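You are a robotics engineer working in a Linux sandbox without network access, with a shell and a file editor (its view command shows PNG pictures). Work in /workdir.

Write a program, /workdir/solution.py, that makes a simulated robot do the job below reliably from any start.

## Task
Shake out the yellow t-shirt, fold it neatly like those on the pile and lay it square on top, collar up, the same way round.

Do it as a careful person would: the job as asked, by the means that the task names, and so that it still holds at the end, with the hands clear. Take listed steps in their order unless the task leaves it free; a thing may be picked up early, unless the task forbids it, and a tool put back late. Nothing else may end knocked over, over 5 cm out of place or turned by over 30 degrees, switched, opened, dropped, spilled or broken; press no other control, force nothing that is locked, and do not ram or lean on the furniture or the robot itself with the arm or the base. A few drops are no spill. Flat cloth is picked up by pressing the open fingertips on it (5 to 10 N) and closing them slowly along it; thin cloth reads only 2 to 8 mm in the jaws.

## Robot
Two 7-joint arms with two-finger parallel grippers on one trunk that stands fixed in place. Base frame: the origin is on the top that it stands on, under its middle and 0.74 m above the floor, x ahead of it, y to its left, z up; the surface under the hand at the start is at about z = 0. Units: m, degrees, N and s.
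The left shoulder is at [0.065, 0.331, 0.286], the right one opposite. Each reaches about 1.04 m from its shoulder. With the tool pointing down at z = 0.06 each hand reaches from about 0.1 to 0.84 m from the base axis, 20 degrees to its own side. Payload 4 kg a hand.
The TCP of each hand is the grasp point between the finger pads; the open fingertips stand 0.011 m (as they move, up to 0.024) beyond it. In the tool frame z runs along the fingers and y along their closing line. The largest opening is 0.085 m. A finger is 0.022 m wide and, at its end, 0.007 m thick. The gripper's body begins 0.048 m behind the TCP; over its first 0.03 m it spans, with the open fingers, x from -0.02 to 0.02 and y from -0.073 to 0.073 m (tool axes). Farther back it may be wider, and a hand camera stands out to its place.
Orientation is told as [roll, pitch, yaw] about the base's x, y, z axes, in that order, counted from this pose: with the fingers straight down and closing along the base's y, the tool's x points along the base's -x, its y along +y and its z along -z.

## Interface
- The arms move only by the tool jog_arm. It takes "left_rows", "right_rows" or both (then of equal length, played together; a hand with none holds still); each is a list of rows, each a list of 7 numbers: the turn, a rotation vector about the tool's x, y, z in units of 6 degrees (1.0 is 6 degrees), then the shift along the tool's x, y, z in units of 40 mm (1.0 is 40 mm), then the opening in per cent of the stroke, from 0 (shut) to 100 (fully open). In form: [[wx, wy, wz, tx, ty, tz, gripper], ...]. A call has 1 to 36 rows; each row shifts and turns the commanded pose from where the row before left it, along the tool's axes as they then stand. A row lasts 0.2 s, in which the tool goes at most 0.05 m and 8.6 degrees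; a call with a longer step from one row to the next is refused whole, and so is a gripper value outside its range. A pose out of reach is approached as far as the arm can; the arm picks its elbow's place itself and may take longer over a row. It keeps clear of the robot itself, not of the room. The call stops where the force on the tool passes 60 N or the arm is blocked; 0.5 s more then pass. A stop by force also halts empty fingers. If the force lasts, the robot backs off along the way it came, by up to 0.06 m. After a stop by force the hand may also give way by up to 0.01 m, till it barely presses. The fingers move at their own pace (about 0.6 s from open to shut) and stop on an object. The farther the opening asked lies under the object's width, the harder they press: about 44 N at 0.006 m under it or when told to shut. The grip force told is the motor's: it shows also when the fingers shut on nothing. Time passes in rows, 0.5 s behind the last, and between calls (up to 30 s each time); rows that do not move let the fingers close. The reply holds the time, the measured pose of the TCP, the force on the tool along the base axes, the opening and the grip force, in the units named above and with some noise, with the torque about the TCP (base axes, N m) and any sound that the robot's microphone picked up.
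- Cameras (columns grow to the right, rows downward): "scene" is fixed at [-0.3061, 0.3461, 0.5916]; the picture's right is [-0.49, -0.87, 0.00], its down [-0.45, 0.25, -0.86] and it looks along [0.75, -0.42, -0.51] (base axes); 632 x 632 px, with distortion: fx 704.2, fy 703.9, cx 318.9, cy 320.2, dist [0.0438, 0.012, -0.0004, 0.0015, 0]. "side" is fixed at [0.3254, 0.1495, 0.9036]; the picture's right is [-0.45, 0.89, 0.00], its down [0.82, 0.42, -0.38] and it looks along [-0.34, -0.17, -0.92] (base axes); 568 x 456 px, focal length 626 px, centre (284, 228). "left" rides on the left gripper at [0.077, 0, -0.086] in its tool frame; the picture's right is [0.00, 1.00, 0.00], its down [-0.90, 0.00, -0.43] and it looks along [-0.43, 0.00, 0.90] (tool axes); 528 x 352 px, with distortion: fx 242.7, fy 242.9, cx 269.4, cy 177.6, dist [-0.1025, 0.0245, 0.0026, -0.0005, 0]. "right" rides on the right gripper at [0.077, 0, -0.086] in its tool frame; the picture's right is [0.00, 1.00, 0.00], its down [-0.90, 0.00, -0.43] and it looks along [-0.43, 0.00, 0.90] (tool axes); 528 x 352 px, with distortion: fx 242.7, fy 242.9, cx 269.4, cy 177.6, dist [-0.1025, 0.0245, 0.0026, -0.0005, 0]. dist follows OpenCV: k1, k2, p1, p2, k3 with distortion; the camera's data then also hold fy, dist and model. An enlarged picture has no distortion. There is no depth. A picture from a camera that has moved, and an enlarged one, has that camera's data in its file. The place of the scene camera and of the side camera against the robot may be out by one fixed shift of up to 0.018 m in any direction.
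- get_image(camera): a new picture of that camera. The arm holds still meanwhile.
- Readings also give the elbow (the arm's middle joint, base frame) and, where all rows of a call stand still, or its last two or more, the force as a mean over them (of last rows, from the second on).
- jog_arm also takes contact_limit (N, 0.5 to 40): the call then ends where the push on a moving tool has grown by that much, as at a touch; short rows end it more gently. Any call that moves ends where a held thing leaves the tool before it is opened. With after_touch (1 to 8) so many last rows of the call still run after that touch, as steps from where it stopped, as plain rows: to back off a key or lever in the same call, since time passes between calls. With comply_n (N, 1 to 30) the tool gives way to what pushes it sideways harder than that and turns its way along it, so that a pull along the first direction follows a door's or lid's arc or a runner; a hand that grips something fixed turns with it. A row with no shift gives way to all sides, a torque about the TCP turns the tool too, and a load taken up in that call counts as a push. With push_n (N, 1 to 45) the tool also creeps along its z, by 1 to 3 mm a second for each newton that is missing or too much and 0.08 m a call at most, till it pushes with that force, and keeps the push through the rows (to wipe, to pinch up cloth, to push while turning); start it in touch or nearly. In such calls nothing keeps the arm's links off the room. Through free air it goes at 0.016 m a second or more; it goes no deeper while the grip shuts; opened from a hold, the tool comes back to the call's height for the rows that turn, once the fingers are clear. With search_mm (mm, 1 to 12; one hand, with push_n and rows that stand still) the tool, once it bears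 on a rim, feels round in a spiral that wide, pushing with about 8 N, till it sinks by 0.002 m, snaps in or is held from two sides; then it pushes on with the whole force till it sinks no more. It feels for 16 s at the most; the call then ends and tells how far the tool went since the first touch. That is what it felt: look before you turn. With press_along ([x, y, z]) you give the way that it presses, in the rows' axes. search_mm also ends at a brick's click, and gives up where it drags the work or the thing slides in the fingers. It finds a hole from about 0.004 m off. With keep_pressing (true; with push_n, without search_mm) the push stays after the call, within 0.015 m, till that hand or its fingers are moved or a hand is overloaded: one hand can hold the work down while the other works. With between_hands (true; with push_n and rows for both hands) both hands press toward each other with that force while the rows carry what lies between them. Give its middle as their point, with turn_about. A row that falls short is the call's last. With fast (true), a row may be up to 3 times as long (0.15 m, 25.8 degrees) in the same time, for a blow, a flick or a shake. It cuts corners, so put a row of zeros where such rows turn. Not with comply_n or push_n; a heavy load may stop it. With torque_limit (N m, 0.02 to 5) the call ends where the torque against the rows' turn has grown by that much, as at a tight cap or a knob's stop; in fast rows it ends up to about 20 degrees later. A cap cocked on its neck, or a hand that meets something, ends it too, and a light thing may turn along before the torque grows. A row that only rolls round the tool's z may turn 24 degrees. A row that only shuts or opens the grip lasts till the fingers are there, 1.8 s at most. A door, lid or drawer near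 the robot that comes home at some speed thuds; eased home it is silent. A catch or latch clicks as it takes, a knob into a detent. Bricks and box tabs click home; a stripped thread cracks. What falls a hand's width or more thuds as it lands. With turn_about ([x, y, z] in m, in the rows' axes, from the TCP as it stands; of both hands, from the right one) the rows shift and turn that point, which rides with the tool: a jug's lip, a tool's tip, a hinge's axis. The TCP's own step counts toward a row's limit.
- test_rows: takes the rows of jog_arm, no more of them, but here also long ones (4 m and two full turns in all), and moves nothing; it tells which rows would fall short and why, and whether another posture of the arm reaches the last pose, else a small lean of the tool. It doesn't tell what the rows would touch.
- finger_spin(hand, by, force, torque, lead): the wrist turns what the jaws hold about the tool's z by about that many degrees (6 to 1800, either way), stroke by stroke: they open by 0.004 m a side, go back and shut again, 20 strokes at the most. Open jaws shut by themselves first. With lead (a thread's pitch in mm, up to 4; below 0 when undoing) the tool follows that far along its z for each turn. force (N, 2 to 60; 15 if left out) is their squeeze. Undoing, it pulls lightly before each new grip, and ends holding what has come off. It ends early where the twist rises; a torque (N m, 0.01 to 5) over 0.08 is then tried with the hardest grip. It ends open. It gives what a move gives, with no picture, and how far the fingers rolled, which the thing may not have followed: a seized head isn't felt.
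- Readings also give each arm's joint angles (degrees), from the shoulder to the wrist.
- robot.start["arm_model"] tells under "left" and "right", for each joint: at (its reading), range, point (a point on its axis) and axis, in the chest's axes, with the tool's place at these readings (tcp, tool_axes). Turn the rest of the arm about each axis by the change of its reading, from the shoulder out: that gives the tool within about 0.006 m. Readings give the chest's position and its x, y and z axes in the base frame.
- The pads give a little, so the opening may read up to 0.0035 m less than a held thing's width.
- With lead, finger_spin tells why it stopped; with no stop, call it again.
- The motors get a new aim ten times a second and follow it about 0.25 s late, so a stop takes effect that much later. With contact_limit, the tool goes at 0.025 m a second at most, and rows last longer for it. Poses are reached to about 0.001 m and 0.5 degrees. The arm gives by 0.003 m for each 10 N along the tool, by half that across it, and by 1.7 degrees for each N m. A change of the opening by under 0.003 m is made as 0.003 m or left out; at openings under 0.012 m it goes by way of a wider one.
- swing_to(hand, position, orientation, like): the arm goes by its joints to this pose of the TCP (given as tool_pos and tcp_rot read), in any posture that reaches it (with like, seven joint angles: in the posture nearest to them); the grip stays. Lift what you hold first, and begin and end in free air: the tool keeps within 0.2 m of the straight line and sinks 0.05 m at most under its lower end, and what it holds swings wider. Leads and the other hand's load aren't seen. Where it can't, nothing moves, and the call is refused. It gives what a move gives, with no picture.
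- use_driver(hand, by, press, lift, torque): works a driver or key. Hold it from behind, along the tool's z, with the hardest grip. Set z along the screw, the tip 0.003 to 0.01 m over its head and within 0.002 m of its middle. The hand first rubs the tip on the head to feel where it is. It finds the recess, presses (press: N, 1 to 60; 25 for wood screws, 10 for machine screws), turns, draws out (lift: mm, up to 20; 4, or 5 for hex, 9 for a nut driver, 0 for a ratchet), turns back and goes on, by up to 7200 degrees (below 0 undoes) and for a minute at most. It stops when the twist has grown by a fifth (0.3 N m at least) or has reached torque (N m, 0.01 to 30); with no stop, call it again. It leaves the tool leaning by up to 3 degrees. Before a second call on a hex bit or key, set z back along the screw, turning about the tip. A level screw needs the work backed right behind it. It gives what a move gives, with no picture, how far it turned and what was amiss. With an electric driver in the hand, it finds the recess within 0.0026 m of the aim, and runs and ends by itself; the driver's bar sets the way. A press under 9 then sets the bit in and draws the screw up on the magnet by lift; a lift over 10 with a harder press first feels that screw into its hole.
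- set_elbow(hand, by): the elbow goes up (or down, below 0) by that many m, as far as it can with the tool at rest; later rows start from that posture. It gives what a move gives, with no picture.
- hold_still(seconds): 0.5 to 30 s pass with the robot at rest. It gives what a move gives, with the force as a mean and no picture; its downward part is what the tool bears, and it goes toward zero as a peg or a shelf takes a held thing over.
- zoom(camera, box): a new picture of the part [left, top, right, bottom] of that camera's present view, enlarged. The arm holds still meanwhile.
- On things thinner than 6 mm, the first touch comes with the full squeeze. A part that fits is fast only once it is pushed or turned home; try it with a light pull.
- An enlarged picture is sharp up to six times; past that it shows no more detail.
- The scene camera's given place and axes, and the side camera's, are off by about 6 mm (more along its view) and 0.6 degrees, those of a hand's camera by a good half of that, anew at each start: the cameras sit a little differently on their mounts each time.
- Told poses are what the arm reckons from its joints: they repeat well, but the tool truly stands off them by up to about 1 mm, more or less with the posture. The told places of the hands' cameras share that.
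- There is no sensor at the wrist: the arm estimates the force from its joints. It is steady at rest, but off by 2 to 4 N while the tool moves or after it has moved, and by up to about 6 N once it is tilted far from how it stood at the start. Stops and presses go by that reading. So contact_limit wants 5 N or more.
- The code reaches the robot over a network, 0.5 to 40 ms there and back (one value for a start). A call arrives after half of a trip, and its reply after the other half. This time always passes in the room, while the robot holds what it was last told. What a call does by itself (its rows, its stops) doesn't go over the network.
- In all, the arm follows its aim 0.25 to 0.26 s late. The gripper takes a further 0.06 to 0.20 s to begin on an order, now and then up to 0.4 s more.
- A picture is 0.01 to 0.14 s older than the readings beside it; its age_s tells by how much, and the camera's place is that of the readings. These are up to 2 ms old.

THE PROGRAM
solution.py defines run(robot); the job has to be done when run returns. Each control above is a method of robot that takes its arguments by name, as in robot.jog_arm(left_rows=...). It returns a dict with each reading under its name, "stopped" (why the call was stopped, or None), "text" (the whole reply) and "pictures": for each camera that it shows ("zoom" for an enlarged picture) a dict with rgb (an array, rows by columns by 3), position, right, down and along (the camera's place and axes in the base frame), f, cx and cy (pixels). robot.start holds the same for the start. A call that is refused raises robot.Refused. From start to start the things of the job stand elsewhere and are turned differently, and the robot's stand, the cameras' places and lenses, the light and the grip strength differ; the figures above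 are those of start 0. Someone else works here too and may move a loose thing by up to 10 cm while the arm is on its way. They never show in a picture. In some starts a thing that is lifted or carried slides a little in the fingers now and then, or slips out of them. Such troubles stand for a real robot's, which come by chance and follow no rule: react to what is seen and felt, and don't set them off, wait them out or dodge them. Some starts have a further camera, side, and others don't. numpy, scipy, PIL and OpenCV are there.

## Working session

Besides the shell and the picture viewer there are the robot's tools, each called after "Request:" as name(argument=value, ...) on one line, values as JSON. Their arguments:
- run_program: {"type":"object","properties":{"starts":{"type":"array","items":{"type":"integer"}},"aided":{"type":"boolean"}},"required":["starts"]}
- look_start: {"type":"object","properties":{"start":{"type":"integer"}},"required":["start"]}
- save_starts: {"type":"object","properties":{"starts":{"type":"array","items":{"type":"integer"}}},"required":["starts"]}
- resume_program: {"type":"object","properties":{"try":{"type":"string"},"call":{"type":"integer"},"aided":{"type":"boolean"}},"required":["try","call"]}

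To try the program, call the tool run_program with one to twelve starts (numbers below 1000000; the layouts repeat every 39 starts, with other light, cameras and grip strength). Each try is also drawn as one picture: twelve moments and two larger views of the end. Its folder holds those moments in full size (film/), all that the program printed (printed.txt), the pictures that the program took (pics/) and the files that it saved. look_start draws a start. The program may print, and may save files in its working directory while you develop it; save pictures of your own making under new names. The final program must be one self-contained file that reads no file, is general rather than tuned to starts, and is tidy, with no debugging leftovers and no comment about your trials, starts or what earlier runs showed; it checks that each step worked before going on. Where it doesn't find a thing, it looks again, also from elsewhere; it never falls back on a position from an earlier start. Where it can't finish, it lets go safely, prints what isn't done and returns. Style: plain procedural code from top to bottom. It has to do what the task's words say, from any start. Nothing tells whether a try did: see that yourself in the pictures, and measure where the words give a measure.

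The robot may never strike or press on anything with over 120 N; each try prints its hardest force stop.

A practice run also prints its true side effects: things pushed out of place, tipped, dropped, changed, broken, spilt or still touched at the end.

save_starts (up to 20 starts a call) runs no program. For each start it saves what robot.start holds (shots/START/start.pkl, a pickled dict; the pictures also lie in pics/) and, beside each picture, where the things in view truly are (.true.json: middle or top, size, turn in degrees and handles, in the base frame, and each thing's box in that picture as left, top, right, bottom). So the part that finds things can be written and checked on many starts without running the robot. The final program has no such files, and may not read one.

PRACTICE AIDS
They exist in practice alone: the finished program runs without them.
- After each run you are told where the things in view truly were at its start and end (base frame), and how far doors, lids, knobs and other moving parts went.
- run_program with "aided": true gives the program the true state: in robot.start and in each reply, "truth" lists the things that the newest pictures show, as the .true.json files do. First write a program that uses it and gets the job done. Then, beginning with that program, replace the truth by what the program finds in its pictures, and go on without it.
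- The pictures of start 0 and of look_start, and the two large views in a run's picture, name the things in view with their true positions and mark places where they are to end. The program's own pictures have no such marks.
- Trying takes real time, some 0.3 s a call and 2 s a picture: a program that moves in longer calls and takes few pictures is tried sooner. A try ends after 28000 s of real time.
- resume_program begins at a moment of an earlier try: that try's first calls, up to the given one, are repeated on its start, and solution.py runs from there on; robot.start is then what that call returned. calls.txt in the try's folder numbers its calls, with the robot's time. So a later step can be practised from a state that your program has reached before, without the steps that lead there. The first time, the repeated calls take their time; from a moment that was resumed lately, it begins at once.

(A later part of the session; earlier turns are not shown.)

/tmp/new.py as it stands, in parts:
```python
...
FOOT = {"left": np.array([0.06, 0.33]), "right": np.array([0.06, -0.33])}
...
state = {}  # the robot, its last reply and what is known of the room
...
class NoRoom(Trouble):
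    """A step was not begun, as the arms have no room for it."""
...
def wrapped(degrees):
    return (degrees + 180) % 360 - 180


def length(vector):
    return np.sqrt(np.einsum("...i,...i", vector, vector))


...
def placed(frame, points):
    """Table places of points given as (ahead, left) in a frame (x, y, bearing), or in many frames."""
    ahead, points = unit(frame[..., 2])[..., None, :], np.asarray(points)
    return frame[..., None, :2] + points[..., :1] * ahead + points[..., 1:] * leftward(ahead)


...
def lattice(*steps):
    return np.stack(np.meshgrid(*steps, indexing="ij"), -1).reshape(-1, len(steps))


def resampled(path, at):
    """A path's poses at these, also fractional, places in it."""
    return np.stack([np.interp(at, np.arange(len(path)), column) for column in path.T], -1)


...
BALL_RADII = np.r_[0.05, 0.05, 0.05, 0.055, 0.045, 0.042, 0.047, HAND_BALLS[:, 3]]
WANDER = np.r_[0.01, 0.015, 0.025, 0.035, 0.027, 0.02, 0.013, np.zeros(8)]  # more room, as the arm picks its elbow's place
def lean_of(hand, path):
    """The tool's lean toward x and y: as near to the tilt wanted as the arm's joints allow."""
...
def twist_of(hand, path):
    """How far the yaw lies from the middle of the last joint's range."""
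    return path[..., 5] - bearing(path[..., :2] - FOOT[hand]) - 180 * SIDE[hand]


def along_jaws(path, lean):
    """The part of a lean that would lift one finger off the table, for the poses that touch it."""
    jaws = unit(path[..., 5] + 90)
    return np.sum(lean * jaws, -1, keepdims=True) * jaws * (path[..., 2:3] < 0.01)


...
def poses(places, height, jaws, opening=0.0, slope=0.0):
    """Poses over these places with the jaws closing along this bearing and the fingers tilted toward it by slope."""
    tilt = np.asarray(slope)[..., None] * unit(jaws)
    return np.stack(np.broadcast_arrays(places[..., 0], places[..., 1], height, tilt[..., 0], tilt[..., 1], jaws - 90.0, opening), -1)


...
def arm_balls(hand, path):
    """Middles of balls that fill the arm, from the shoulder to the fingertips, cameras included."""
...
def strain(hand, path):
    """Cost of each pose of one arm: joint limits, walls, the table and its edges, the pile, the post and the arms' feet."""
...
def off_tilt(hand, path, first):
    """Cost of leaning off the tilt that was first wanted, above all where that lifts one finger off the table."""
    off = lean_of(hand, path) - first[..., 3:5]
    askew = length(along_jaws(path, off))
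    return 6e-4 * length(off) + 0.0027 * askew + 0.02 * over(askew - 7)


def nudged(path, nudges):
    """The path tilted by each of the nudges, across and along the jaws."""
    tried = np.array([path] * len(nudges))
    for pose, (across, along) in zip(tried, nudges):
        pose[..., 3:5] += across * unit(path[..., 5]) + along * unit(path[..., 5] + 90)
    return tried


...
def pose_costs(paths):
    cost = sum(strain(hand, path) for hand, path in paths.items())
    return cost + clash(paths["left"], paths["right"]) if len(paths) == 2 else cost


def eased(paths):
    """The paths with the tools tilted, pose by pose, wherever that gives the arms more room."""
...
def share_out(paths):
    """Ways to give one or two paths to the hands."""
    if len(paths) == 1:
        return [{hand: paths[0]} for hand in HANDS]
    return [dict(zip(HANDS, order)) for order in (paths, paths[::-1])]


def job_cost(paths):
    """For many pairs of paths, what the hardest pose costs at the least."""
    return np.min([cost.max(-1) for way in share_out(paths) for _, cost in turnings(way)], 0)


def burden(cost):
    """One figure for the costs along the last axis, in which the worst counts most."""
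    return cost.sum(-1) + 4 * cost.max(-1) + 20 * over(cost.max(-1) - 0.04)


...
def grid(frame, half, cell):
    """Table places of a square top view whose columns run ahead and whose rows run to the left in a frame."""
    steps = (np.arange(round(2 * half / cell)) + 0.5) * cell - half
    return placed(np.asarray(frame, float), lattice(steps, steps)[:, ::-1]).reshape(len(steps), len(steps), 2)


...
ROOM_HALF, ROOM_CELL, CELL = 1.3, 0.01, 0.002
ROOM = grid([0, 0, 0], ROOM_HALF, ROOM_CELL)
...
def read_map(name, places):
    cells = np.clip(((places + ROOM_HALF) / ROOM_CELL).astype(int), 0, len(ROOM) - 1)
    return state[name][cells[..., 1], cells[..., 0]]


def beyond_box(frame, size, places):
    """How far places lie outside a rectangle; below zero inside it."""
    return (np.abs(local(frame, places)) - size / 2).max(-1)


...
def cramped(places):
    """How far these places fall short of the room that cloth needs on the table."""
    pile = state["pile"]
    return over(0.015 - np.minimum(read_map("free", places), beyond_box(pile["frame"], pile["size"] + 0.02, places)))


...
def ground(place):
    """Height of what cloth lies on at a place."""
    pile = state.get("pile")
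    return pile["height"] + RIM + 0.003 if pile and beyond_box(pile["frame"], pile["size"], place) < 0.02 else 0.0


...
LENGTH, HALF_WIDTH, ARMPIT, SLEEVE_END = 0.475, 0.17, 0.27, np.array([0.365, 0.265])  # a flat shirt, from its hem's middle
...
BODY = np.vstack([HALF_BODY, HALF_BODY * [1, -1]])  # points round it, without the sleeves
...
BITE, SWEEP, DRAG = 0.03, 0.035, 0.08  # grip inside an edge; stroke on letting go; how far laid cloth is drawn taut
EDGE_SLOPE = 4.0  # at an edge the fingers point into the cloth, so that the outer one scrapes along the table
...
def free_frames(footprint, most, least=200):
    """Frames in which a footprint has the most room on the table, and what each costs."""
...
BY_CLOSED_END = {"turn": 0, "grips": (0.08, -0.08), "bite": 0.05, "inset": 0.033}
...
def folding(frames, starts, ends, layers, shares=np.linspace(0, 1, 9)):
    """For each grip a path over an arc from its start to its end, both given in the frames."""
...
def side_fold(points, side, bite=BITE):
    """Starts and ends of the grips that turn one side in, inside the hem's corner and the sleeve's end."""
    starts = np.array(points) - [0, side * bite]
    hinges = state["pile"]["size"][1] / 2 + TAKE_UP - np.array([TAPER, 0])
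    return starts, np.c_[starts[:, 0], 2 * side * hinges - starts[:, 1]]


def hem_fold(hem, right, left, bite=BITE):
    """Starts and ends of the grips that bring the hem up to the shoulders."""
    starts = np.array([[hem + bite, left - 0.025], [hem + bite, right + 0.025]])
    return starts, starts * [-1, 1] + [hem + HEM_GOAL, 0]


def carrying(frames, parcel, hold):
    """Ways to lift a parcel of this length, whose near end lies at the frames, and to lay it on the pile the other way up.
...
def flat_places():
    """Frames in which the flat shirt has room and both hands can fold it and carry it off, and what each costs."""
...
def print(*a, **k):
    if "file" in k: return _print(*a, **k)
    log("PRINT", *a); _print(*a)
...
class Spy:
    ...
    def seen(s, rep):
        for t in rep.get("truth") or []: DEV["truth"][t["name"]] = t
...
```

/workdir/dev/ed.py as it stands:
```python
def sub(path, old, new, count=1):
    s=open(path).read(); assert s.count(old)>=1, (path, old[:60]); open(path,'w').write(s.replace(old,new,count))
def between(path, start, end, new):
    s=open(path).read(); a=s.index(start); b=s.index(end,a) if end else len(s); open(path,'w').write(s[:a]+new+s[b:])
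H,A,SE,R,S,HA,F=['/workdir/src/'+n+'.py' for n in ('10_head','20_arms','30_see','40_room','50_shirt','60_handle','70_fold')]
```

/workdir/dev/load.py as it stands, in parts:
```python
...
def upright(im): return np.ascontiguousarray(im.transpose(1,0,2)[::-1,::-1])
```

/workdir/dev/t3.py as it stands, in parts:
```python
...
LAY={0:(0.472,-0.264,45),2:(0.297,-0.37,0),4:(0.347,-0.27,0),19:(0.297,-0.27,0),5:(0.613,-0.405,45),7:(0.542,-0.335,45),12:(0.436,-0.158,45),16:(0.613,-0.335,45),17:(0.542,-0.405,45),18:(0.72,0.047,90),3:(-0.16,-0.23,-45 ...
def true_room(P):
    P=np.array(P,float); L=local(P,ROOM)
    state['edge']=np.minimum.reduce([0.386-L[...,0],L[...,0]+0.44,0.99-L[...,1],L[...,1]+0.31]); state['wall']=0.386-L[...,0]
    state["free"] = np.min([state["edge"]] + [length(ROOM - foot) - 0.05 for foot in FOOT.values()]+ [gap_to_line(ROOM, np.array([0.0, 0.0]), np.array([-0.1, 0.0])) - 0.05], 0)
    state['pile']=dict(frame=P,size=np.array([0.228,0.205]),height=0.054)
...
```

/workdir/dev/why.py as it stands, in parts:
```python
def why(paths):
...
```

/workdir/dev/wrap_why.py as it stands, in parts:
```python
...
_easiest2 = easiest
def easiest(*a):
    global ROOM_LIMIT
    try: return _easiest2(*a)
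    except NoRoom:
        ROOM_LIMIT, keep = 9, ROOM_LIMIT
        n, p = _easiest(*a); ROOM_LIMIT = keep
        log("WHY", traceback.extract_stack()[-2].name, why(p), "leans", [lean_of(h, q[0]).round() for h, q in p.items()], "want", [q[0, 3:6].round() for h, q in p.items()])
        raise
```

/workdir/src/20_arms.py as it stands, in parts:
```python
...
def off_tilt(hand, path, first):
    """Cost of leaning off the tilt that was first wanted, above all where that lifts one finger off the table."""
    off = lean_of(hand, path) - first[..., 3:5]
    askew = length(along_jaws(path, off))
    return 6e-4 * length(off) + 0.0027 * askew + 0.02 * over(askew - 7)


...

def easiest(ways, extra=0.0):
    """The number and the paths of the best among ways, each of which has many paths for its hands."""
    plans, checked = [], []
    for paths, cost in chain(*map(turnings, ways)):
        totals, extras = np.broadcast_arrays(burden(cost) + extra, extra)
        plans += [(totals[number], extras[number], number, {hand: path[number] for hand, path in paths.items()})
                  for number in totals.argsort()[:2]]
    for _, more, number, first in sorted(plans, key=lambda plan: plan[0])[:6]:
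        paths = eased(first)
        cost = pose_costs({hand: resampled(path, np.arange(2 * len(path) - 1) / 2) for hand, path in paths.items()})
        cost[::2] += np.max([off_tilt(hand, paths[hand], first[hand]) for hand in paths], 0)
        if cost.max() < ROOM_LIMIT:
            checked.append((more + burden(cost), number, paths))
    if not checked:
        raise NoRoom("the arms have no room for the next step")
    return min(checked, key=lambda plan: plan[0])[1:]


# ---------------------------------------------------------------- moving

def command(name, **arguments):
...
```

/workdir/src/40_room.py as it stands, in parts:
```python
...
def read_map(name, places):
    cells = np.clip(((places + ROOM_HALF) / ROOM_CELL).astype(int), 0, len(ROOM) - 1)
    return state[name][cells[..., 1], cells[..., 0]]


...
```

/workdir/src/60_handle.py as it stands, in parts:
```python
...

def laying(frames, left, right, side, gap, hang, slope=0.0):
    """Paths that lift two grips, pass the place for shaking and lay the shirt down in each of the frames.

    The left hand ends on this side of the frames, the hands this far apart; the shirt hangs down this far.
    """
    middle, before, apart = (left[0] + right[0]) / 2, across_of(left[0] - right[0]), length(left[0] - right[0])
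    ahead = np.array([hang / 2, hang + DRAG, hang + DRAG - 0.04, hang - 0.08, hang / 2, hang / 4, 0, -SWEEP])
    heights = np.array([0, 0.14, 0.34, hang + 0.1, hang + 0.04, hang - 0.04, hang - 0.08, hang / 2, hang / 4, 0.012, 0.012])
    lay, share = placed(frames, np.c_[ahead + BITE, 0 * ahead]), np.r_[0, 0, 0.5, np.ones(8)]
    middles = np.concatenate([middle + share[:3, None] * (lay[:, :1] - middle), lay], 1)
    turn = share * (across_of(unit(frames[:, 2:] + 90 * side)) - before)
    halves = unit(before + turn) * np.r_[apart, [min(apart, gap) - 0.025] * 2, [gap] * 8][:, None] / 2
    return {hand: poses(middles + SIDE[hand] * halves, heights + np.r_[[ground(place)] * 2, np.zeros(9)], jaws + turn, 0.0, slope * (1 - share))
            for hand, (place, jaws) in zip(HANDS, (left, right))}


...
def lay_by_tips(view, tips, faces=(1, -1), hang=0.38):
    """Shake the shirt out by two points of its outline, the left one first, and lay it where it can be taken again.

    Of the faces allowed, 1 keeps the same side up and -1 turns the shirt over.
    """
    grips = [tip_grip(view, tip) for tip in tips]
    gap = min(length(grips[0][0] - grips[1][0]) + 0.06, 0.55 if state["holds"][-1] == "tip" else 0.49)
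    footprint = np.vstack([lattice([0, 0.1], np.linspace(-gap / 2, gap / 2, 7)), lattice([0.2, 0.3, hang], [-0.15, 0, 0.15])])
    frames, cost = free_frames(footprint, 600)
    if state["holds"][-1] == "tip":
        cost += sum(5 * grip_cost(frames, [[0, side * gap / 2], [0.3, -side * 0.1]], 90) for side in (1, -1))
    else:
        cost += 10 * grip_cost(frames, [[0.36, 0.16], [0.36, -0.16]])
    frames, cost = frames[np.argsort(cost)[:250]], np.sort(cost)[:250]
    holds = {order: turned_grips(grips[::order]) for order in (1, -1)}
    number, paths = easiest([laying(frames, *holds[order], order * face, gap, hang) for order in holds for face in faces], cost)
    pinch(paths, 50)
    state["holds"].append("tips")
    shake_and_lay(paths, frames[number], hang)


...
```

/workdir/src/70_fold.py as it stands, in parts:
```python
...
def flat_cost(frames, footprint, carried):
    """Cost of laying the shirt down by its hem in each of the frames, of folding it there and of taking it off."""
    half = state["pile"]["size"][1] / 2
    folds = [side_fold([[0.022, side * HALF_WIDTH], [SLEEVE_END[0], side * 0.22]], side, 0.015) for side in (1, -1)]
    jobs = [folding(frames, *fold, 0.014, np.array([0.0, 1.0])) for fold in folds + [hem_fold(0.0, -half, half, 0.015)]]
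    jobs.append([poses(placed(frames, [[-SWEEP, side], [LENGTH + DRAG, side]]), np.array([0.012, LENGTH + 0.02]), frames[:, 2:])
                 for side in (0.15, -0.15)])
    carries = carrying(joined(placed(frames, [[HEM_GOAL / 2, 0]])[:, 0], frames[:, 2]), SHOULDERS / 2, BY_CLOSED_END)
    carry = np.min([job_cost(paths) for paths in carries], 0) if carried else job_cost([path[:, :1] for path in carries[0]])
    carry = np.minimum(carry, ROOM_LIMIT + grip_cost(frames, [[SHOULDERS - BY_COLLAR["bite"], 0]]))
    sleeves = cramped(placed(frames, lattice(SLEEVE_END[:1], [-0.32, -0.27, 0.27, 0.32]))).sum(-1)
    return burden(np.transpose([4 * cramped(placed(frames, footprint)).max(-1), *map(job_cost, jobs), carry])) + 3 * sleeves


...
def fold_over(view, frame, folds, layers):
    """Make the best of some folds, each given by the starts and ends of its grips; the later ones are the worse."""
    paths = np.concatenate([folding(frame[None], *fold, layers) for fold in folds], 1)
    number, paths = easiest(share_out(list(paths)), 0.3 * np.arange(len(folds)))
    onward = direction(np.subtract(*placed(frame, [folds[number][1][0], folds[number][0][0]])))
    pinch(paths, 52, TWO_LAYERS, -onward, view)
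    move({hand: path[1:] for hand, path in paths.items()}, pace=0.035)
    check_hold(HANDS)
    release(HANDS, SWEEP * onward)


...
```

```bash
cd /workdir; cp -r src old/src_031a; cat > /tmp/e.py <<'EOF'
exec(open('/workdir/dev/ed.py').read())
between(A,'def easiest(','# ---------------------------------------------------------------- moving','''def easiest(ways, extra=0.0):
    """The number and the paths of the best among ways, each of which has many paths for its hands."""
    options = list(chain(*map(turnings, ways)))
    extra = np.broadcast_to(extra, len(options[0][1]))
    for weight in (1, 0.2, 0):  # where the favourites have no room, the extra cost counts for less
        totals, checked = np.array([burden(cost) + weight * extra for _, cost in options]), []
        picks = [(row, number) for row in range(len(options)) for number in totals[row].argsort()[:2]]
        for row, number in sorted(picks, key=totals.__getitem__)[:6]:
            first = {hand: path[number] for hand, path in options[row][0].items()}
            paths = eased(first)
            cost = pose_costs({hand: resampled(path, np.arange(2 * len(path) - 1) / 2) for hand, path in paths.items()})
            cost[::2] += np.max([off_tilt(hand, paths[hand], first[hand]) for hand in paths], 0)
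            if cost.max() < ROOM_LIMIT:
                checked.append((extra[number] + burden(cost), number, paths))
        if checked:
            return min(checked, key=lambda plan: plan[0])[1:]
    raise NoRoom("the arms have no room for the next step")


''')
sub(HA,'''def laying(frames, left''','''def lay_line(hang):
    """How far ahead in a frame and how high the hands are as they lay down a shirt that hangs this far."""
    ahead = BITE + np.array([hang / 2, hang + DRAG, hang + DRAG - 0.04, hang - 0.08, hang / 2, hang / 4, 0, -SWEEP])
    return ahead, np.array([hang + 0.1, hang + 0.04, hang - 0.04, hang - 0.08, hang / 2, hang / 4, 0.012, 0.012])


def lay_cost(frames, gap, hang):
    ahead, heights = np.array(lay_line(hang))[:, [0, 1, 4, 7]]
    return job_cost([poses(placed(frames, lattice(ahead, [side * gap / 2])), heights, frames[:, 2:]) for side in (1, -1)])


def laying(frames, left''')
sub(HA,'''    ahead = np.array([hang / 2, hang + DRAG, hang + DRAG - 0.04, hang - 0.08, hang / 2, hang / 4, 0, -SWEEP])
    heights = np.array([0, 0.14, 0.34, hang + 0.1, hang + 0.04, hang - 0.04, hang - 0.08, hang / 2, hang / 4, 0.012, 0.012])
    lay, share = placed(frames, np.c_[ahead + BITE, 0 * ahead]), np.r_[0, 0, 0.5, np.ones(8)]
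''','''    ahead, heights = lay_line(hang)
    lay, share = placed(frames, lattice(ahead, [0])), np.r_[0, 0, 0.5, np.ones(8)]
''')
sub(HA,'heights + np.r_[[ground(place)] * 2, np.zeros(9)]','np.r_[ground(place) + np.array([0, 0.14]), 0.34, heights]')
sub(HA,'''    frames, cost = free_frames(footprint, 600)
''','''    frames, cost = free_frames(footprint, 1000, 1000)
    cost += burden(lay_cost(frames, gap, hang)[:, None])
''')
sub(F,'''    jobs.append([poses(placed(frames, [[-SWEEP, side], [LENGTH + DRAG, side]]), np.array([0.012, LENGTH + 0.02]), frames[:, 2:])
                 for side in (0.15, -0.15)])
''','')
sub(F,'''    return burden(np.transpose([4 * cramped(placed(frames, footprint)).max(-1), *map(job_cost, jobs), carry])) + 3 * sleeves''',
'''    costs = [4 * cramped(placed(frames, footprint)).max(-1), lay_cost(frames, 0.3, LENGTH - BITE), *map(job_cost, jobs), carry]
    return burden(np.transpose(costs)) + 3 * sleeves''')
EOF
python3 /tmp/e.py; cat dev/load.py; cat > dev/t16.py <<'EOF'
# best flat places on true layouts with the cost of every step
exec(open('/workdir/dev/t3.py').read().split("if __name__")[0]); exec(open('/workdir/dev/why.py').read())
LAY.update({22:(0.297,-0.42,0),9:(-0.16,-0.5,-45),23:(0.97,0.047,90),30:(0.82,0.047,90)})
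state['holds']=[]; state['dice']=np.random.default_rng(0); np.set_printoptions(precision=3)
def worst(ways):
    global ROOM_LIMIT
    try: p=easiest(ways)[1]; ok='ok '
    except NoRoom:
        ROOM_LIMIT,k=9,ROOM_LIMIT; p=easiest(ways)[1]; ROOM_LIMIT=k; ok='NO '
    return ok+' '.join(w for w in why(p).split() if '=' in w)
def steps(f):
    grips=[(placed(f,[[BITE,sd]])[0],f[2]) for sd in (0.15,-0.15)]
    print('     lay',worst([{h:p[:,3:] for h,p in laying(f[None],*grips[::o],o,0.3,LENGTH-BITE,EDGE_SLOPE).items()} for o in (1,-1)]))
    for (a,b),lay in [(side_fold([[0.022, sd * HALF_WIDTH], [0.35,0.22*sd]], sd),0.014) for sd in (1,-1)]+[(hem_fold(0,-0.1,0.1),0.022)]:
        print('     fold',worst(share_out(folding(f[None],a,b,lay))))
    print('     carry',worst(sum(map(share_out,carrying(np.r_[placed(f,[[0.215,0]])[0],f[2]][None],0.24,BY_CLOSED_END)),[])))
if __name__=='__main__':
  for s in map(int,sys.argv[1:]):
    true_room(LAY[s]); state['pile']['size']=np.array([0.232,0.208]); t=time.time(); frames,cost=flat_places(); print(s,'%.0f s'%(time.time()-t))
    way=frames[:,2]%360//30; best=sorted([np.flatnonzero(way==w)[cost[way==w].argmin()] for w in set(way)],key=lambda n:cost[n])[:2]
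    for n in best:
        f=frames[n]; print('  frame',f,'%.2f'%cost[n],'cramped %.3f'%cramped(placed(f,BODY)).max()); steps(f)
EOF
(python3 dev/t16.py 0 7 23 > /tmp/a.txt 2>&1 &); python3 dev/t16.py 12 17 9 > /tmp/b.txt 2>&1; sleep 8; cat /tmp/a.txt /tmp/b.txt
```

```text
import glob,pickle,time,json,sys
sys.path.insert(0,'/workdir/dev'); import kin
for _f in sorted(glob.glob('/workdir/src/*.py')): exec(compile(open(_f).read(),_f,'exec'))
np.set_printoptions(precision=3,suppress=True,linewidth=200)
def survey_pics(s):
    d=pickle.load(open(f'/workdir/shots/{s}/start.pkl','rb')); state.update(model=d['arm_model'],reply=dict(d),opening={'left':100,'right':100})
    pics=[with_open_view(d['pictures'][h],h) for h in HANDS]
    shots=pickle.load(open(f'/workdir/runs/007_start{s}/shots.pkl','rb'))
    for i,(h,r) in enumerate(shots):
        sg=1 if d[h+'_joint angles'][6]>0 else -1; j7=(120*sg,0,-120*sg)[i%3]
        q2,q4,q6,_=posture(0.277,0.426,0.)
        state['reply'][h+'_joint angles']=[40.6,q2,0,q4,0,q6,j7]
        pics.append(with_open_view(r['pictures'][h],h))
    return pics
def upright(im): return np.ascontiguousarray(im.transpose(1,0,2)[::-1,::-1])
0 36 s
  frame [  0.112   0.258 -61.235] 2.37 cramped 0.008
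     lay ok r.post[5]=0.05
     fold ok 
     fold NO l.twist[8]=0.02 l.post[0]=0.04
     fold NO l.lean[0]=0.02
     carry ok 
  frame [ 0.109 -0.259 60.689] 2.60 cramped 0.018
     lay ok l.post[5]=0.05
     fold ok 
     fold ok 
     fold NO l.post[0]=0.03 l.feet[0]=0.03 r.lean[0]=0.02
     carry NO l.twist[2]=0.07
7 34 s
  frame [   0.514    0.078 -143.79 ] 0.59 cramped 0.000
     lay ok 
     fold ok 
     fold ok 
     fold ok 
     carry ok 
  frame [  0.478  -0.185 132.671] 0.95 cramped 0.000
     lay ok r.pile[7]=0.03
     fold ok 
     fold ok 
     fold ok 
     carry ok 
23 35 s
  frame [ 0.39  -0.234 83.871] 2.25 cramped 0.000
     lay ok l.wall[1]=0.04
     fold ok 
     fold ok 
     fold ok 
     carry NO l.lim[12]=0.22 l.twist[0]=0.28 clash[11]=0.07
  frame [   0.639    0.09  -152.246] 2.25 cramped 0.000
     lay NO l.wall[0]=0.04
     fold ok 
     fold ok 
     fold ok 
     carry NO l.lim[12]=0.22 clash[3]=0.42
12 34 s
  frame [   0.467    0.193 -156.559] 5.69 cramped 0.022
     lay NO l.wall[7]=0.14
     fold ok 
     fold NO r.post[0]=0.14 r.feet[0]=0.18
     fold ok l.post[8]=0.05
     carry ok 
  frame [   0.463    0.226 -149.977] 6.82 cramped 0.010
     lay NO l.wall[7]=0.14
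     fold ok 
     fold NO l.lean[0]=0.03
     fold ok l.post[8]=0.06
     carry ok 
17 34 s
  frame [  0.473  -0.256 131.285] 2.34 cramped 0.000
     lay ok 
     fold ok 
     fold ok 
     fold ok 
     carry ok r.twist[12]=0.03
  frame [  0.295   0.144 -90.012] 2.68 cramped 0.000
     lay NO r.wall[7]=0.12
     fold ok 
     fold ok 
     fold ok 
     carry ok 
9 32 s
  frame [  0.492  -0.239 134.61 ] 2.28 cramped 0.000
     lay ok 
     fold ok 
     fold ok 
     fold ok 
     carry NO l.feet[5]=0.26 r.twist[3]=0.26 r.feet[4]=0.32 clash[6]=0.35
  frame [  0.301   0.158 -90.445] 2.38 cramped 0.000
     lay NO r.wall[1]=0.07
     fold ok 
     fold ok 
     fold ok 
     carry NO l.feet[4]=0.35 clash[6]=0.31
```

```bash
cd /workdir; cat > dev/t17.py <<'EOF'
exec(open('/workdir/dev/t3.py').read().split("if __name__")[0])
SH=np.array([[0,.17],[.27,.17],[.28,.22],[.365,.265],[.43,.16],[.475,.05],[.475,-.05],[.43,-.16],[.365,-.265],[.28,-.22],[.27,-.17],[0,-.17]])
ims=[]
for s,fs in ((0,[[0.112,0.258,-61.2],[0.109,-0.259,60.7]]),(12,[[0.097,0.299,-62.4],[0.467,0.193,-156.6]])):
    true_room(LAY[s]); pts=grid([0.1,0.1,0],0.9,0.003); im=np.zeros(pts.shape[:2]+(3,),np.uint8); im[read_map('free',pts)>0]=(90,110,140); im[read_map('wall',pts)<0]=(150,130,100); im[beyond_box(state['pile']['frame'],state['pile']['size'],pts)<0]=(200,60,60); px=lambda p:np.int32((p-pts[0,0])/0.003)
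    for f,col in zip(fs,((255,255,0),(0,255,0))): cv2.polylines(im,[px(placed(np.array(f),SH))],True,col,1)
    for ft in FOOT.values():
        for r in (0.25,0.72): cv2.circle(im,tuple(px(ft).tolist()),int(r/0.003),(255,255,255),1)
    ims.append(upright(im))
cv2.imwrite('v/a.png',np.hstack(ims)[:,:,::-1])
EOF
python3 dev/t17.py
```

```text
(no output)
```

View /workdir/v/a.png

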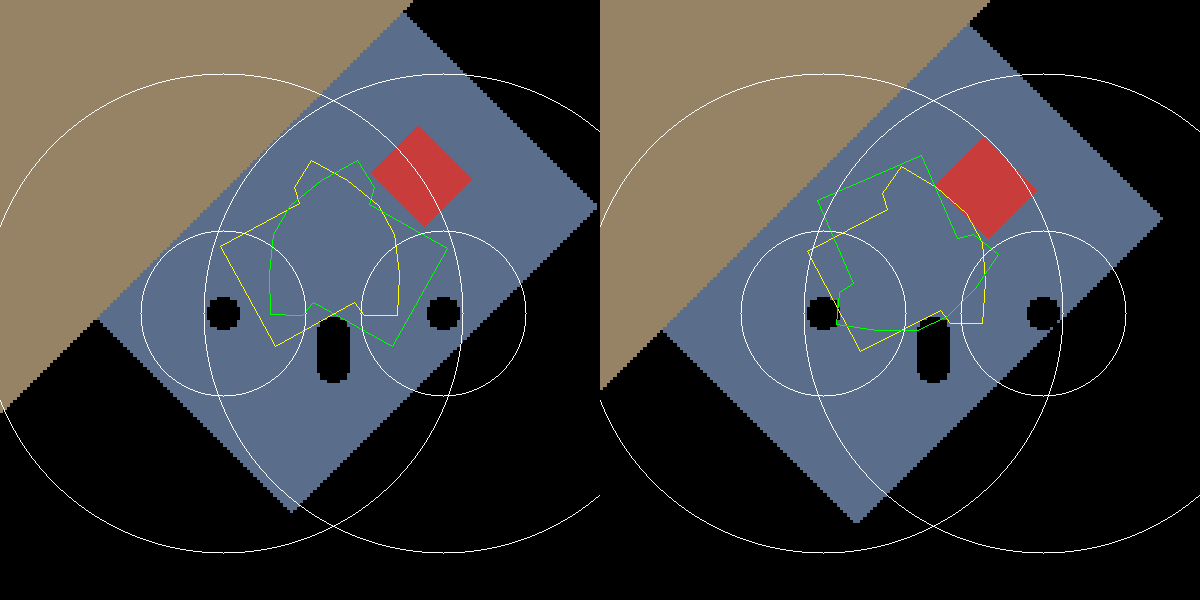

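```bash
cd /workdir; cat > /tmp/e.py <<'EOF'
exec(open('/workdir/dev/ed.py').read())
sub(A,'''    askew = length(along_jaws(path, off))
''','''    askew = length(along_jaws(path, off)) / (1 + (np.sum(along_jaws(path, off) * first[..., 3:5], -1) > 0.1))
''')
sub(A,'''def easiest(ways, extra=0.0):
    """The number and the paths of the best among ways, each of which has many paths for its hands."""''','''def easiest(ways, extra=0.0, any_tilt=False):
    """The number and the paths of the best among ways, each of which has many paths for its hands."""''')
sub(A,'''            cost[::2] += np.max([off_tilt(hand, paths[hand], first[hand]) for hand in paths], 0)
            if cost.max() < ROOM_LIMIT:
''','''            has_room = cost.max() < ROOM_LIMIT
            cost[::2] += np.max([off_tilt(hand, paths[hand], first[hand]) for hand in paths], 0)
            if cost.max() < ROOM_LIMIT or has_room and any_tilt:
''')
sub(F,'easiest(share_out(list(paths)), 0.3 * np.arange(len(folds)))','easiest(share_out(list(paths)), 0.3 * np.arange(len(folds)), any_tilt=True)')
EOF
python3 /tmp/e.py; cat > dev/t18.py <<'EOF'
exec(open('/workdir/dev/t16.py').read().split("if __name__")[0])
def parts(frames):
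    half = state["pile"]["size"][1] / 2
    folds = [side_fold([[0.022, side * HALF_WIDTH], [SLEEVE_END[0], side * 0.22]], side, 0.015) for side in (1, -1)]
    jobs = [folding(frames, *fold, 0.014, np.array([0.0, 1.0])) for fold in folds + [hem_fold(0.0, -half, half, 0.015)]]
    P=placed(frames,FP); pile=state['pile']
    return np.transpose([read_map('free',P).min(-1),beyond_box(pile['frame'],pile['size'],P).min(-1),lay_cost(frames,0.3,LENGTH-BITE),*map(job_cost,jobs)])
FP=np.vstack([lattice(np.linspace(-0.01, LENGTH - 0.03, 10), np.linspace(-HALF_WIDTH, HALF_WIDTH, 12)), lattice([LENGTH], [-0.05, 0.05])])
s=int(sys.argv[1]); true_room(LAY[s]); state['pile']['size']=np.array([0.232,0.208])
F=lattice(np.arange(0,0.6,0.015),np.arange(-0.4,0.45,0.015),np.arange(-180,180,4.)); P=placed(F,FP[::3]); pile=state['pile']
ok=(read_map('free',P).min(-1)>-0.005)&(beyond_box(pile['frame'],pile['size'],P).min(-1)>-0.02); F=F[ok]; print(len(F))
C=np.vstack([parts(f) for f in np.array_split(F,len(F)//1000+1)]); pickle.dump((F,C),open(f'/tmp/fc{s}.pkl','wb'))
for lim in (0.015,0.0,-0.02):
    k=np.flatnonzero((C[:,0]>0)&(C[:,1]>lim)); k=k[np.argsort(C[k,2:].max(-1))]; seen=[]
    print('pile gap >',lim)
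    for n in k[:400]:
        if all(abs(wrapped(F[n,2]-a))>25 for a in seen): seen.append(F[n,2]); print('  ',F[n],C[n])
EOF
(python3 dev/t18.py 0 > /tmp/a.txt 2>&1 &); python3 dev/t18.py 12 > /tmp/b.txt 2>&1; sleep 45; cat /tmp/a.txt /tmp/b.txt
```

```text
Traceback (most recent call last):
  File "/workdir/dev/t18.py", line 1, in <module>
    exec(open('/workdir/dev/t16.py').read().split("if __name__")[0])
    ~~~~^^^^^^^^^^^^^^^^^^^^^^^^^^^^^^^^^^^^^^^^^^^^^^^^^^^^^^^^^^^^
  File "<string>", line 2
    exec(open('/workdir/dev/t3.py').read().split("
                                                 ^
SyntaxError: unterminated string literal (detected at line 2)
Traceback (most recent call last):
  File "/workdir/dev/t18.py", line 1, in <module>
    exec(open('/workdir/dev/t16.py').read().split("if __name__")[0])
    ~~~~^^^^^^^^^^^^^^^^^^^^^^^^^^^^^^^^^^^^^^^^^^^^^^^^^^^^^^^^^^^^
  File "<string>", line 2
    exec(open('/workdir/dev/t3.py').read().split("
                                                 ^
SyntaxError: unterminated string literal (detected at line 2)
```

```bash
cd /workdir; sed -i '1s/.*/exec(open("\/workdir\/dev\/t16.py").read().rsplit("if __name__",1)[0])/' dev/t18.py; python3 dev/t18.py 0 > /tmp/a.txt 2>&1 & python3 dev/t18.py 12 > /tmp/b.txt 2>&1; wait; cat /tmp/a.txt /tmp/b.txt
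```

```text
8581
pile gap > 0.015
   [ 0.12 -0.25 64.  ] [0.001 0.024 0.024 0.073 0.035 0.069]
   [  0.12   0.26 -56.  ] [0.021 0.04  0.078 0.021 0.068 0.072]
   [   0.345    0.11  -124.   ] [0.007 0.018 0.158 0.138 0.201 0.018]
   [  0.345  -0.085 124.   ] [0.001 0.076 0.233 0.11  0.093 0.094]
   [   0.525    0.11  -160.   ] [0.003 0.029 0.331 0.006 0.159 0.188]
pile gap > 0.0
   [ 0.12 -0.25 64.  ] [0.001 0.024 0.024 0.073 0.035 0.069]
   [  0.12   0.26 -56.  ] [0.021 0.04  0.078 0.021 0.068 0.072]
   [   0.345    0.11  -124.   ] [0.007 0.018 0.158 0.138 0.201 0.018]
   [  0.345  -0.085 124.   ] [0.001 0.076 0.233 0.11  0.093 0.094]
   [   0.525    0.08  -164.   ] [0.005 0.003 0.294 0.008 0.159 0.131]
   [  0.24    0.245 -96.   ] [0.001 0.008 0.293 0.15  0.351 0.305]
pile gap > -0.02
   [ 0.12 -0.25 64.  ] [0.001 0.024 0.024 0.073 0.035 0.069]
   [  0.12   0.26 -56.  ] [0.021 0.04  0.078 0.021 0.068 0.072]
   [   0.345    0.11  -124.   ] [0.007 0.018 0.158 0.138 0.201 0.018]
   [  0.345  -0.085 124.   ] [0.001 0.076 0.233 0.11  0.093 0.094]
   [  0.195   0.23  -84.   ] [ 0.001 -0.012  0.239  0.148  0.24   0.181]
   [   0.555    0.035 -168.   ] [ 0.017 -0.017  0.257  0.029  0.148  0.073]
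4833
pile gap > 0.015
   [   0.465    0.23  -152.   ] [0.01  0.029 0.224 0.007 0.056 0.111]
   [   0.39     0.335 -124.   ] [0.001 0.025 0.273 0.286 0.164 0.232]
   [ 0.075 -0.01  32.   ] [0.001 0.024 0.614 0.105 0.06  0.297]
   [ 0.15 -0.01 64.  ] [0.001 0.039 1.061 0.469 0.022 0.283]
pile gap > 0.0
   [   0.465    0.2   -156.   ] [0.007 0.012 0.149 0.006 0.063 0.13 ]
   [   0.405    0.32  -128.   ] [0.007 0.033 0.274 0.276 0.074 0.249]
   [ 0.075 -0.01  28.   ] [0.001 0.008 0.552 0.096 0.164 0.282]
   [ 0.12 -0.01 56.  ] [0.001 0.055 1.027 0.425 0.01  0.371]
pile gap > -0.02
   [   0.465    0.2   -156.   ] [0.007 0.012 0.149 0.006 0.063 0.13 ]
   [   0.405    0.32  -128.   ] [0.007 0.033 0.274 0.276 0.074 0.249]
   [  0.405  -0.04  132.   ] [ 0.005 -0.009  0.329  0.33   0.164  0.337]
   [  0.105   0.29  -36.   ] [ 0.001 -0.019  0.191  0.306  0.041  0.505]
   [ 0.09 -0.04 32.  ] [ 0.001 -0.008  0.516  0.125  0.114  0.401]
   [0.06  0.095 4.   ] [ 0.007 -0.017  0.513  0.803  0.626  0.699]
```

```bash
cd /workdir; cat > dev/t19.py <<'EOF'
exec(open("/workdir/dev/t16.py").read().rsplit("if __name__",1)[0])
for s,f in ((0,[0.12,-0.25,64]),(0,[0.12,0.26,-56]),(12,[0.465,0.2,-156]),(12,[0.45,0.19,-156])):
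    true_room(LAY[s]); state['pile']['size']=np.array([0.232,0.208]); f=np.array(f,float); print(s,f); steps(f)
p=poses(placed(f,[[-0.005,-0.15]]),0.012,f[2]); print(p)
for turn in (0,180):
  q=p+[0,0,0,0,0,turn,0]; T=nudged(q,lattice(np.arange(-30,31,10),np.arange(-30,31,10))); print(twist_of('left',q)); print(strain('left',T).reshape(7,7).round(2))
  b=arm_balls('left',q)[0]; print((read_map('edge',b[:,:2])-BALL_RADII-WANDER).round(3))
EOF
python3 dev/t19.py
```

```text
0 [ 0.12 -0.25 64.  ]
     lay NO l.post[5]=0.08 r.pile[6]=0.05
     fold ok r.twist[8]=0.04
     fold ok 
     fold ok l.twist[8]=0.03 l.post[0]=0.02 l.feet[0]=0.02 r.lean[0]=0.02
     carry NO l.twist[2]=0.06
0 [  0.12   0.26 -56.  ]
     lay ok 
     fold ok 
     fold ok l.twist[8]=0.02
     fold NO l.post[0]=0.06 l.lean[0]=0.03
     carry ok 
12 [   0.465    0.2   -156.   ]
     lay NO l.wall[7]=0.11
     fold ok 
     fold NO l.lean[0]=0.03
     fold ok l.post[8]=0.04
     carry ok 
12 [   0.45    0.19 -156.  ]
     lay NO 
     fold ok 
     fold NO l.lean[0]=0.03
     fold NO l.post[8]=0.09
     carry ok 
[[   0.394    0.329    0.012   -0.      -0.    -246.       0.   ]]
[-425.839]
[[2.84 2.09 1.48 1.5  1.75 2.   2.22]
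 [2.49 1.78 1.23 1.39 1.64 1.93 2.15]
 [1.85 1.45 1.18 1.28 1.57 1.82 2.07]
 [1.57 1.23 1.14 1.25 1.46 1.71 1.97]
 [1.23 1.11 1.11 1.18 1.33 1.64 1.86]
 [1.11 1.11 1.11 1.18 1.26 1.53 1.75]
 [1.11 1.11 1.11 1.14 1.22 1.39 1.64]]
[ 0.24   0.192  0.126  0.061  0.051  0.04   0.013  0.025  0.043  0.06   0.04   0.004  0.062 -0.002  0.048]
[-245.839]
[[0.92 0.67 0.49 0.42 0.39 0.39 0.39]
 [1.03 0.81 0.53 0.46 0.39 0.39 0.39]
 [1.14 0.92 0.61 0.46 0.39 0.39 0.51]
 [1.24 0.99 0.74 0.53 0.42 0.51 0.85]
 [1.35 1.1  0.85 0.56 0.46 0.73 1.13]
 [1.42 1.21 0.92 0.67 0.5  1.06 1.77]
 [1.5  1.28 1.03 0.78 0.76 1.37 2.11]]
[ 0.24   0.192  0.126  0.061  0.051  0.04   0.013  0.025  0.007  0.017  0.004  0.04  -0.002  0.062  0.048]
```

```bash
cd /workdir; cat > dev/t19.py <<'EOF'
exec(open("/workdir/dev/t16.py").read().rsplit("if __name__",1)[0])
true_room(LAY[12]); state['pile']['size']=np.array([0.232,0.208]); f=np.array([0.465,0.2,-156.])
p=poses(placed(f,[[-0.005,-0.15]]),0.012,f[2]); print(p)
for turn in (360,540):
  q=p+[0,0,0,0,0,turn,0]; T=nudged(q,lattice(np.arange(-30,31,10),np.arange(-30,31,10))); print(twist_of('left',q)); print(strain('left',T).reshape(7,7).round(2))
ROOM_LIMIT=9
grips=[(placed(f,[[BITE,sd]])[0],f[2]) for sd in (0.15,-0.15)]
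P=easiest([{h:p[:,3:] for h,p in laying(f[None],*grips[::o],o,0.3,LENGTH-BITE,EDGE_SLOPE).items()} for o in (1,-1)])[1]
for h,p in P.items(): print(h); print(np.c_[p[:,:6],lean_of(h,p),twist_of(h,p),strain(h,p)].round(2))
EOF
python3 dev/t19.py
```

```text
[[   0.409    0.339    0.012   -0.      -0.    -246.       0.   ]]
[-67.49]
[[1.51 0.8  0.36 0.5  0.75 1.   1.18]
 [1.24 0.54 0.19 0.39 0.64 0.9  1.15]
 [0.66 0.29 0.18 0.28 0.53 0.79 1.04]
 [0.38 0.05 0.11 0.22 0.46 0.72 0.97]
 [0.06 0.04 0.07 0.18 0.32 0.61 0.86]
 [0.01 0.01 0.07 0.14 0.22 0.5  0.75]
 [0.01 0.01 0.04 0.11 0.22 0.39 0.61]]
[112.51]
[[0.61 0.39 0.22 0.11 0.04 0.01 0.01]
 [0.75 0.5  0.22 0.14 0.07 0.01 0.01]
 [0.86 0.61 0.32 0.18 0.07 0.04 0.06]
 [0.97 0.72 0.46 0.22 0.11 0.05 0.38]
 [1.04 0.79 0.54 0.28 0.18 0.29 0.66]
 [1.15 0.9  0.64 0.39 0.19 0.54 1.24]
 [1.18 1.   0.75 0.5  0.36 0.8  1.51]]
left
[[  0.17   0.23   0.54  18.15 -15.32 114.    18.15 -15.32 -25.83   0.  ]
 [ -0.1    0.11   0.48  -0.17 -15.28 114.    -0.17 -15.28  60.7    0.01]
 [ -0.07   0.13   0.4    1.22  -2.74 114.     1.22  -2.74  56.     0.01]
 [  0.04   0.18   0.36   0.     0.   114.     0.     0.    30.26   0.  ]
 [  0.17   0.23   0.22   0.     0.   114.     0.     0.   -25.83   0.  ]
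 [  0.27   0.28   0.11   0.     0.   114.     0.     0.   -52.8    0.  ]
 [  0.38   0.32   0.01   2.74   1.22 114.     2.74   1.22 -65.06   0.01]
 [  0.41   0.34   0.01   9.44   0.92 114.     9.44   0.92 -67.49   0.11]]
right
[[  0.3   -0.04   0.54   8.82  10.87 -66.     8.82  10.87  63.03   0.  ]
 [  0.02  -0.16   0.48  -0.87   5.79 -66.    -1.57   8.66  10.22   0.  ]
 [  0.06  -0.15   0.4    0.     0.   -66.     0.     0.    22.61   0.  ]
 [  0.17  -0.1    0.36   0.     0.   -66.     0.     0.    48.36   0.  ]
 [  0.3   -0.04   0.22   0.     0.   -66.     0.     0.    63.03   0.  ]
 [  0.4    0.01   0.11   0.     0.   -66.     0.     0.    69.12   0.  ]
 [  0.5    0.05   0.01   0.     0.   -66.     0.     0.    73.04   0.  ]
 [  0.53   0.07   0.01   0.     0.   -66.     0.     0.    73.99   0.  ]]
```

```bash
cd /workdir; cat > /tmp/e.py <<'EOF'
exec(open('/workdir/dev/ed.py').read())
sub(R,'''    cells = np.clip(((places + ROOM_HALF) / ROOM_CELL).astype(int), 0, len(ROOM) - 1)
    return state[name][cells[..., 1], cells[..., 0]]
''','''    cells = (places - ROOM[0, 0]) / ROOM_CELL
    return map_coordinates(state[name], [cells[..., 1], cells[..., 0]], order=1, mode="nearest")
''')
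EOF
python3 /tmp/e.py; python3 dev/t19.py | tail -19 | head -9;  python3 dev/t16.py 0 7 23 > /tmp/a.txt 2>&1 & python3 dev/t16.py 12 17 9 > /tmp/b.txt 2>&1; wait; cat /tmp/a.txt /tmp/b.txt
```

```text
 [1.22 0.98 0.73 0.47 0.36 0.79 1.51]]
left
[[  0.17   0.23   0.54  18.15 -15.32 114.    18.15 -15.32 -25.83   0.  ]
 [ -0.1    0.11   0.48  -0.17 -15.28 114.    -0.17 -15.28  60.7    0.01]
 [ -0.07   0.13   0.4    1.22  -2.74 114.     1.22  -2.74  56.     0.01]
 [  0.04   0.18   0.36   0.     0.   114.     0.     0.    30.26   0.  ]
 [  0.17   0.23   0.22   0.     0.   114.     0.     0.   -25.83   0.  ]
 [  0.27   0.28   0.11   0.     0.   114.     0.     0.   -52.8    0.  ]
 [  0.38   0.32   0.01   1.52   3.96 114.     1.52   3.96 -65.06   0.01]
0 29 s
  frame [  0.114   0.25  -63.036] 2.18 cramped 0.019
     lay NO r.post[5]=0.08
     fold ok 
     fold ok l.twist[8]=0.02 l.post[0]=0.04
     fold NO l.lean[0]=0.02
     carry ok 
  frame [ 0.111 -0.256 60.556] 2.55 cramped 0.012
     lay ok l.post[5]=0.06
     fold ok 
     fold ok 
     fold NO l.post[0]=0.03 l.feet[0]=0.02 r.lean[0]=0.02
     carry NO l.twist[2]=0.07
7 31 s
  frame [   0.519    0.083 -142.812] 0.78 cramped 0.000
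     lay ok 
     fold ok 
     fold ok 
     fold ok 
     carry ok 
  frame [  0.474  -0.187 131.791] 0.95 cramped 0.000
     lay ok r.pile[7]=0.02
     fold ok 
     fold ok 
     fold ok 
     carry ok 
23 32 s
  frame [ 0.461 -0.198 99.338] 2.24 cramped 0.000
     lay ok l.wall[1]=0.05 r.twist[7]=0.07
     fold ok 
     fold ok 
     fold ok 
     carry NO l.lim[12]=0.22 l.twist[0]=0.34 clash[11]=0.07
  frame [ 0.237 -0.019  0.258] 2.25 cramped 0.000
     lay ok 
     fold ok 
     fold ok 
     fold ok 
     carry NO l.lim[12]=0.22 clash[11]=0.07
12 29 s
  frame [   0.468    0.192 -155.573] 5.57 cramped 0.024
     lay NO 
     fold ok 
     fold NO l.lean[0]=0.03
     fold NO l.post[8]=0.08
     carry ok 
  frame [ -0.053   0.373 -35.978] 6.12 cramped 0.000
     lay NO 
     fold ok 
     fold ok 
     fold NO l.feet[3]=0.21 l.lean[0]=0.02 r.twist[8]=0.07 r.post[2]=0.03 r.feet[2]=0.03
     carry NO l.post[0]=0.07 clash[0]=0.15
17 29 s
  frame [  0.489  -0.233 134.02 ] 1.25 cramped 0.000
     lay ok 
     fold ok 
     fold ok 
     fold ok 
     carry ok r.twist[12]=0.03
  frame [   0.547   -0.023 -148.6  ] 1.84 cramped 0.000
     lay ok 
     fold ok 
     fold ok 
     fold ok 
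     carry ok 
9 34 s
  frame [  0.504  -0.22  137.39 ] 2.28 cramped 0.000
     lay ok 
     fold ok 
     fold ok 
     fold ok 
     carry NO l.feet[5]=0.27 r.twist[3]=0.25 r.feet[4]=0.33 clash[6]=0.35
  frame [  0.31    0.16  -91.616] 2.40 cramped 0.000
     lay NO r.wall[1]=0.06
     fold ok 
     fold ok 
     fold ok 
     carry NO l.lim[4]=0.04 r.feet[4]=0.31 clash[5]=0.32
```

```bash
cd /workdir; grep "robot's body" runs/*/log.txt | grep jog_arm | cut -c1-420 | head; cat dev/t15.py | head -30
```

```text
runs/012_start3/log.txt:   86   78 #33 TEXT jog_arm right hand out of reach, approached as far as the arm can: row 2 (row 2: the arm would meet the robot's body; short by 0.036 m and 3.0 degrees) | left joints allow a turn about the tool's z of: [300.0, -60.0] | right joints allow a turn about the tool's z of: [40.0, 0.0] l[0.0649, 0.0936, 0.3394] q[56.8, -9.4, -17.9, 108.9, -10.2, 82.4, -119.5] r[-0.0169, -0.0062, 0
runs/012_start3/log.txt:   87   80 #34 TEXT jog_arm right hand out of reach, approached as far as the arm can: row 1 (row 1: the arm would meet the robot's body; short by 0.041 m and 1.0 degrees) | left joints allow a turn about the tool's z of: [300.0, -50.0] | right joints allow a turn about the tool's z of: [40.0, 0.0] l[0.0379, 0.0708, 0.3395] q[58.5, -3.7, -21.3, 105.0, -12.1, 83.7, -124.2] r[-0.0165, -0.0058, 0
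runs/012_start3/log.txt:   88   81 #35 TEXT jog_arm right hand out of reach, approached as far as the arm can: row 1 (row 1: the arm would meet the robot's body; short by 0.042 m and 1.0 degrees) | left joints allow a turn about the tool's z of: [300.0, -40.0] | right joints allow a turn about the tool's z of: [40.0, 0.0] l[0.0251, 0.0561, 0.3362] q[56.8, -3.3, -21.5, 106.2, -16.5, 80.8, -123.0] r[-0.0199, -0.0108, 0
runs/012_start3/log.txt:   90   86 #39 TEXT jog_arm right hand out of reach, approached as far as the arm can: row 1 (row 1: the arm would meet the robot's body; short by 0.043 m and 2.0 degrees) | left joints allow a turn about the tool's z of: [300.0, -40.0] | right joints allow a turn about the tool's z of: [50.0, 0.0] | stops so far: 1 l[0.022, 0.0333, 0.3284] q[54.6, -5.2, -20.7, 110.3, -21.6, 73.1, -119.3] r[-0
runs/012_start3/log.txt:   90   88 #40 TEXT jog_arm right hand out of reach, approached as far as the arm can: row 1 (row 1: the arm would meet the robot's body; short by 0.04 m and 3.0 degrees) | left joints allow a turn about the tool's z of: [210.0, -40.0] | right joints allow a turn about the tool's z of: [50.0, 0.0] | stops so far: 1 l[0.0152, 0.0093, 0.3091] q[56.9, -1.2, -24.6, 109.9, -18.2, 67.3, -123.7] r[-0
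runs/013_start10/log.txt:  122  519 #44 TEXT jog_arm right hand out of reach, approached as far as the arm can: row 6 (row 6: the arm would meet the robot's body; short by 0.018 m and 0.0 degrees) | left joints allow a turn about the tool's z of: [110.0, -360.0] | right joints allow a turn about the tool's z of: [10.0, 0.0] l[0.497, 0.1812, 0.159] q[33.9, 30.0, 22.7, 97.4, -13.9, 55.0, 135.6] r[0.0281, -0.004, 0.1705
runs/013_start17/log.txt:  487 2004 #203 TEXT jog_arm right hand out of reach, approached as far as the arm can: row 9 (row 9: the arm would meet the robot's body; short by 0.043 m and 2.0 degrees) | left joints allow a turn about the tool's z of: [260.0, -100.0] | right joints allow a turn about the tool's z of: [0.0, 0.0] | hardest press of base, trunk or arm so far: 58 N | stops so far: 1 l[0.2782, -0.4357, 0.622]
runs/013_start17/log.txt:  493 2027 #206 TEXT jog_arm right hand out of reach, approached as far as the arm can: row 2 (row 2: the arm would meet the robot's body; short by 0.036 m and 2.0 degrees) | left joints allow a turn about the tool's z of: [260.0, -100.0] | right joints allow a turn about the tool's z of: [0.0, 0.0] | hardest press of base, trunk or arm so far: 58 N | stops so far: 1 l[0.2735, -0.4437, 0.6251
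runs/013_start8/log.txt:  450 1889 #173 TEXT jog_arm right hand out of reach, approached as far as the arm can: row 5 (row 5: the arm would meet the robot's body; short by 0.026 m and 1.0 degrees) | left joints allow a turn about the tool's z of: [90.0, -360.0] | right joints allow a turn about the tool's z of: [150.0, -330.0] l[0.5384, 0.2044, 0.1867] q[21.7, 31.2, 11.4, 87.7, -6.9, 61.6, 135.4] r[0.0189, -0.0129, 0
runs/013_start8/log.txt:  501 2139 #192 TEXT jog_arm right hand out of reach, approached as far as the arm can: row 5 (row 5: the arm would meet the robot's body; short by 0.043 m and 2.0 degrees) | left joints allow a turn about the tool's z of: [100.0, -360.0] | right joints allow a turn about the tool's z of: [0.0, -80.0] l[0.5158, 0.2021, 0.1883] q[6.6, 29.4, -13.5, 91.3, 7.5, 60.0, 124.4] r[0.0109, -0.0263, 0.21
exec(open('/workdir/dev/t13.py').read().split("for s in map")[0])
true_room(LAY[3]); state['pile']['size']=np.array([0.232,0.208])
print(read_map('wall',FOOT['right']))
for z in (0.25,0.3,0.35,0.45):
  for r in (0.16,0.18,0.2,0.22,0.24):
    az=np.arange(90,141,5.)
    out=[]
    for tw in (0,90,-90):
        p=polar_poses('right',az,r+0*az,z,tw); out.append(why(eased({'right':settled('right',p)})).split(' r@')[0])
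    print(z,r,out)
```

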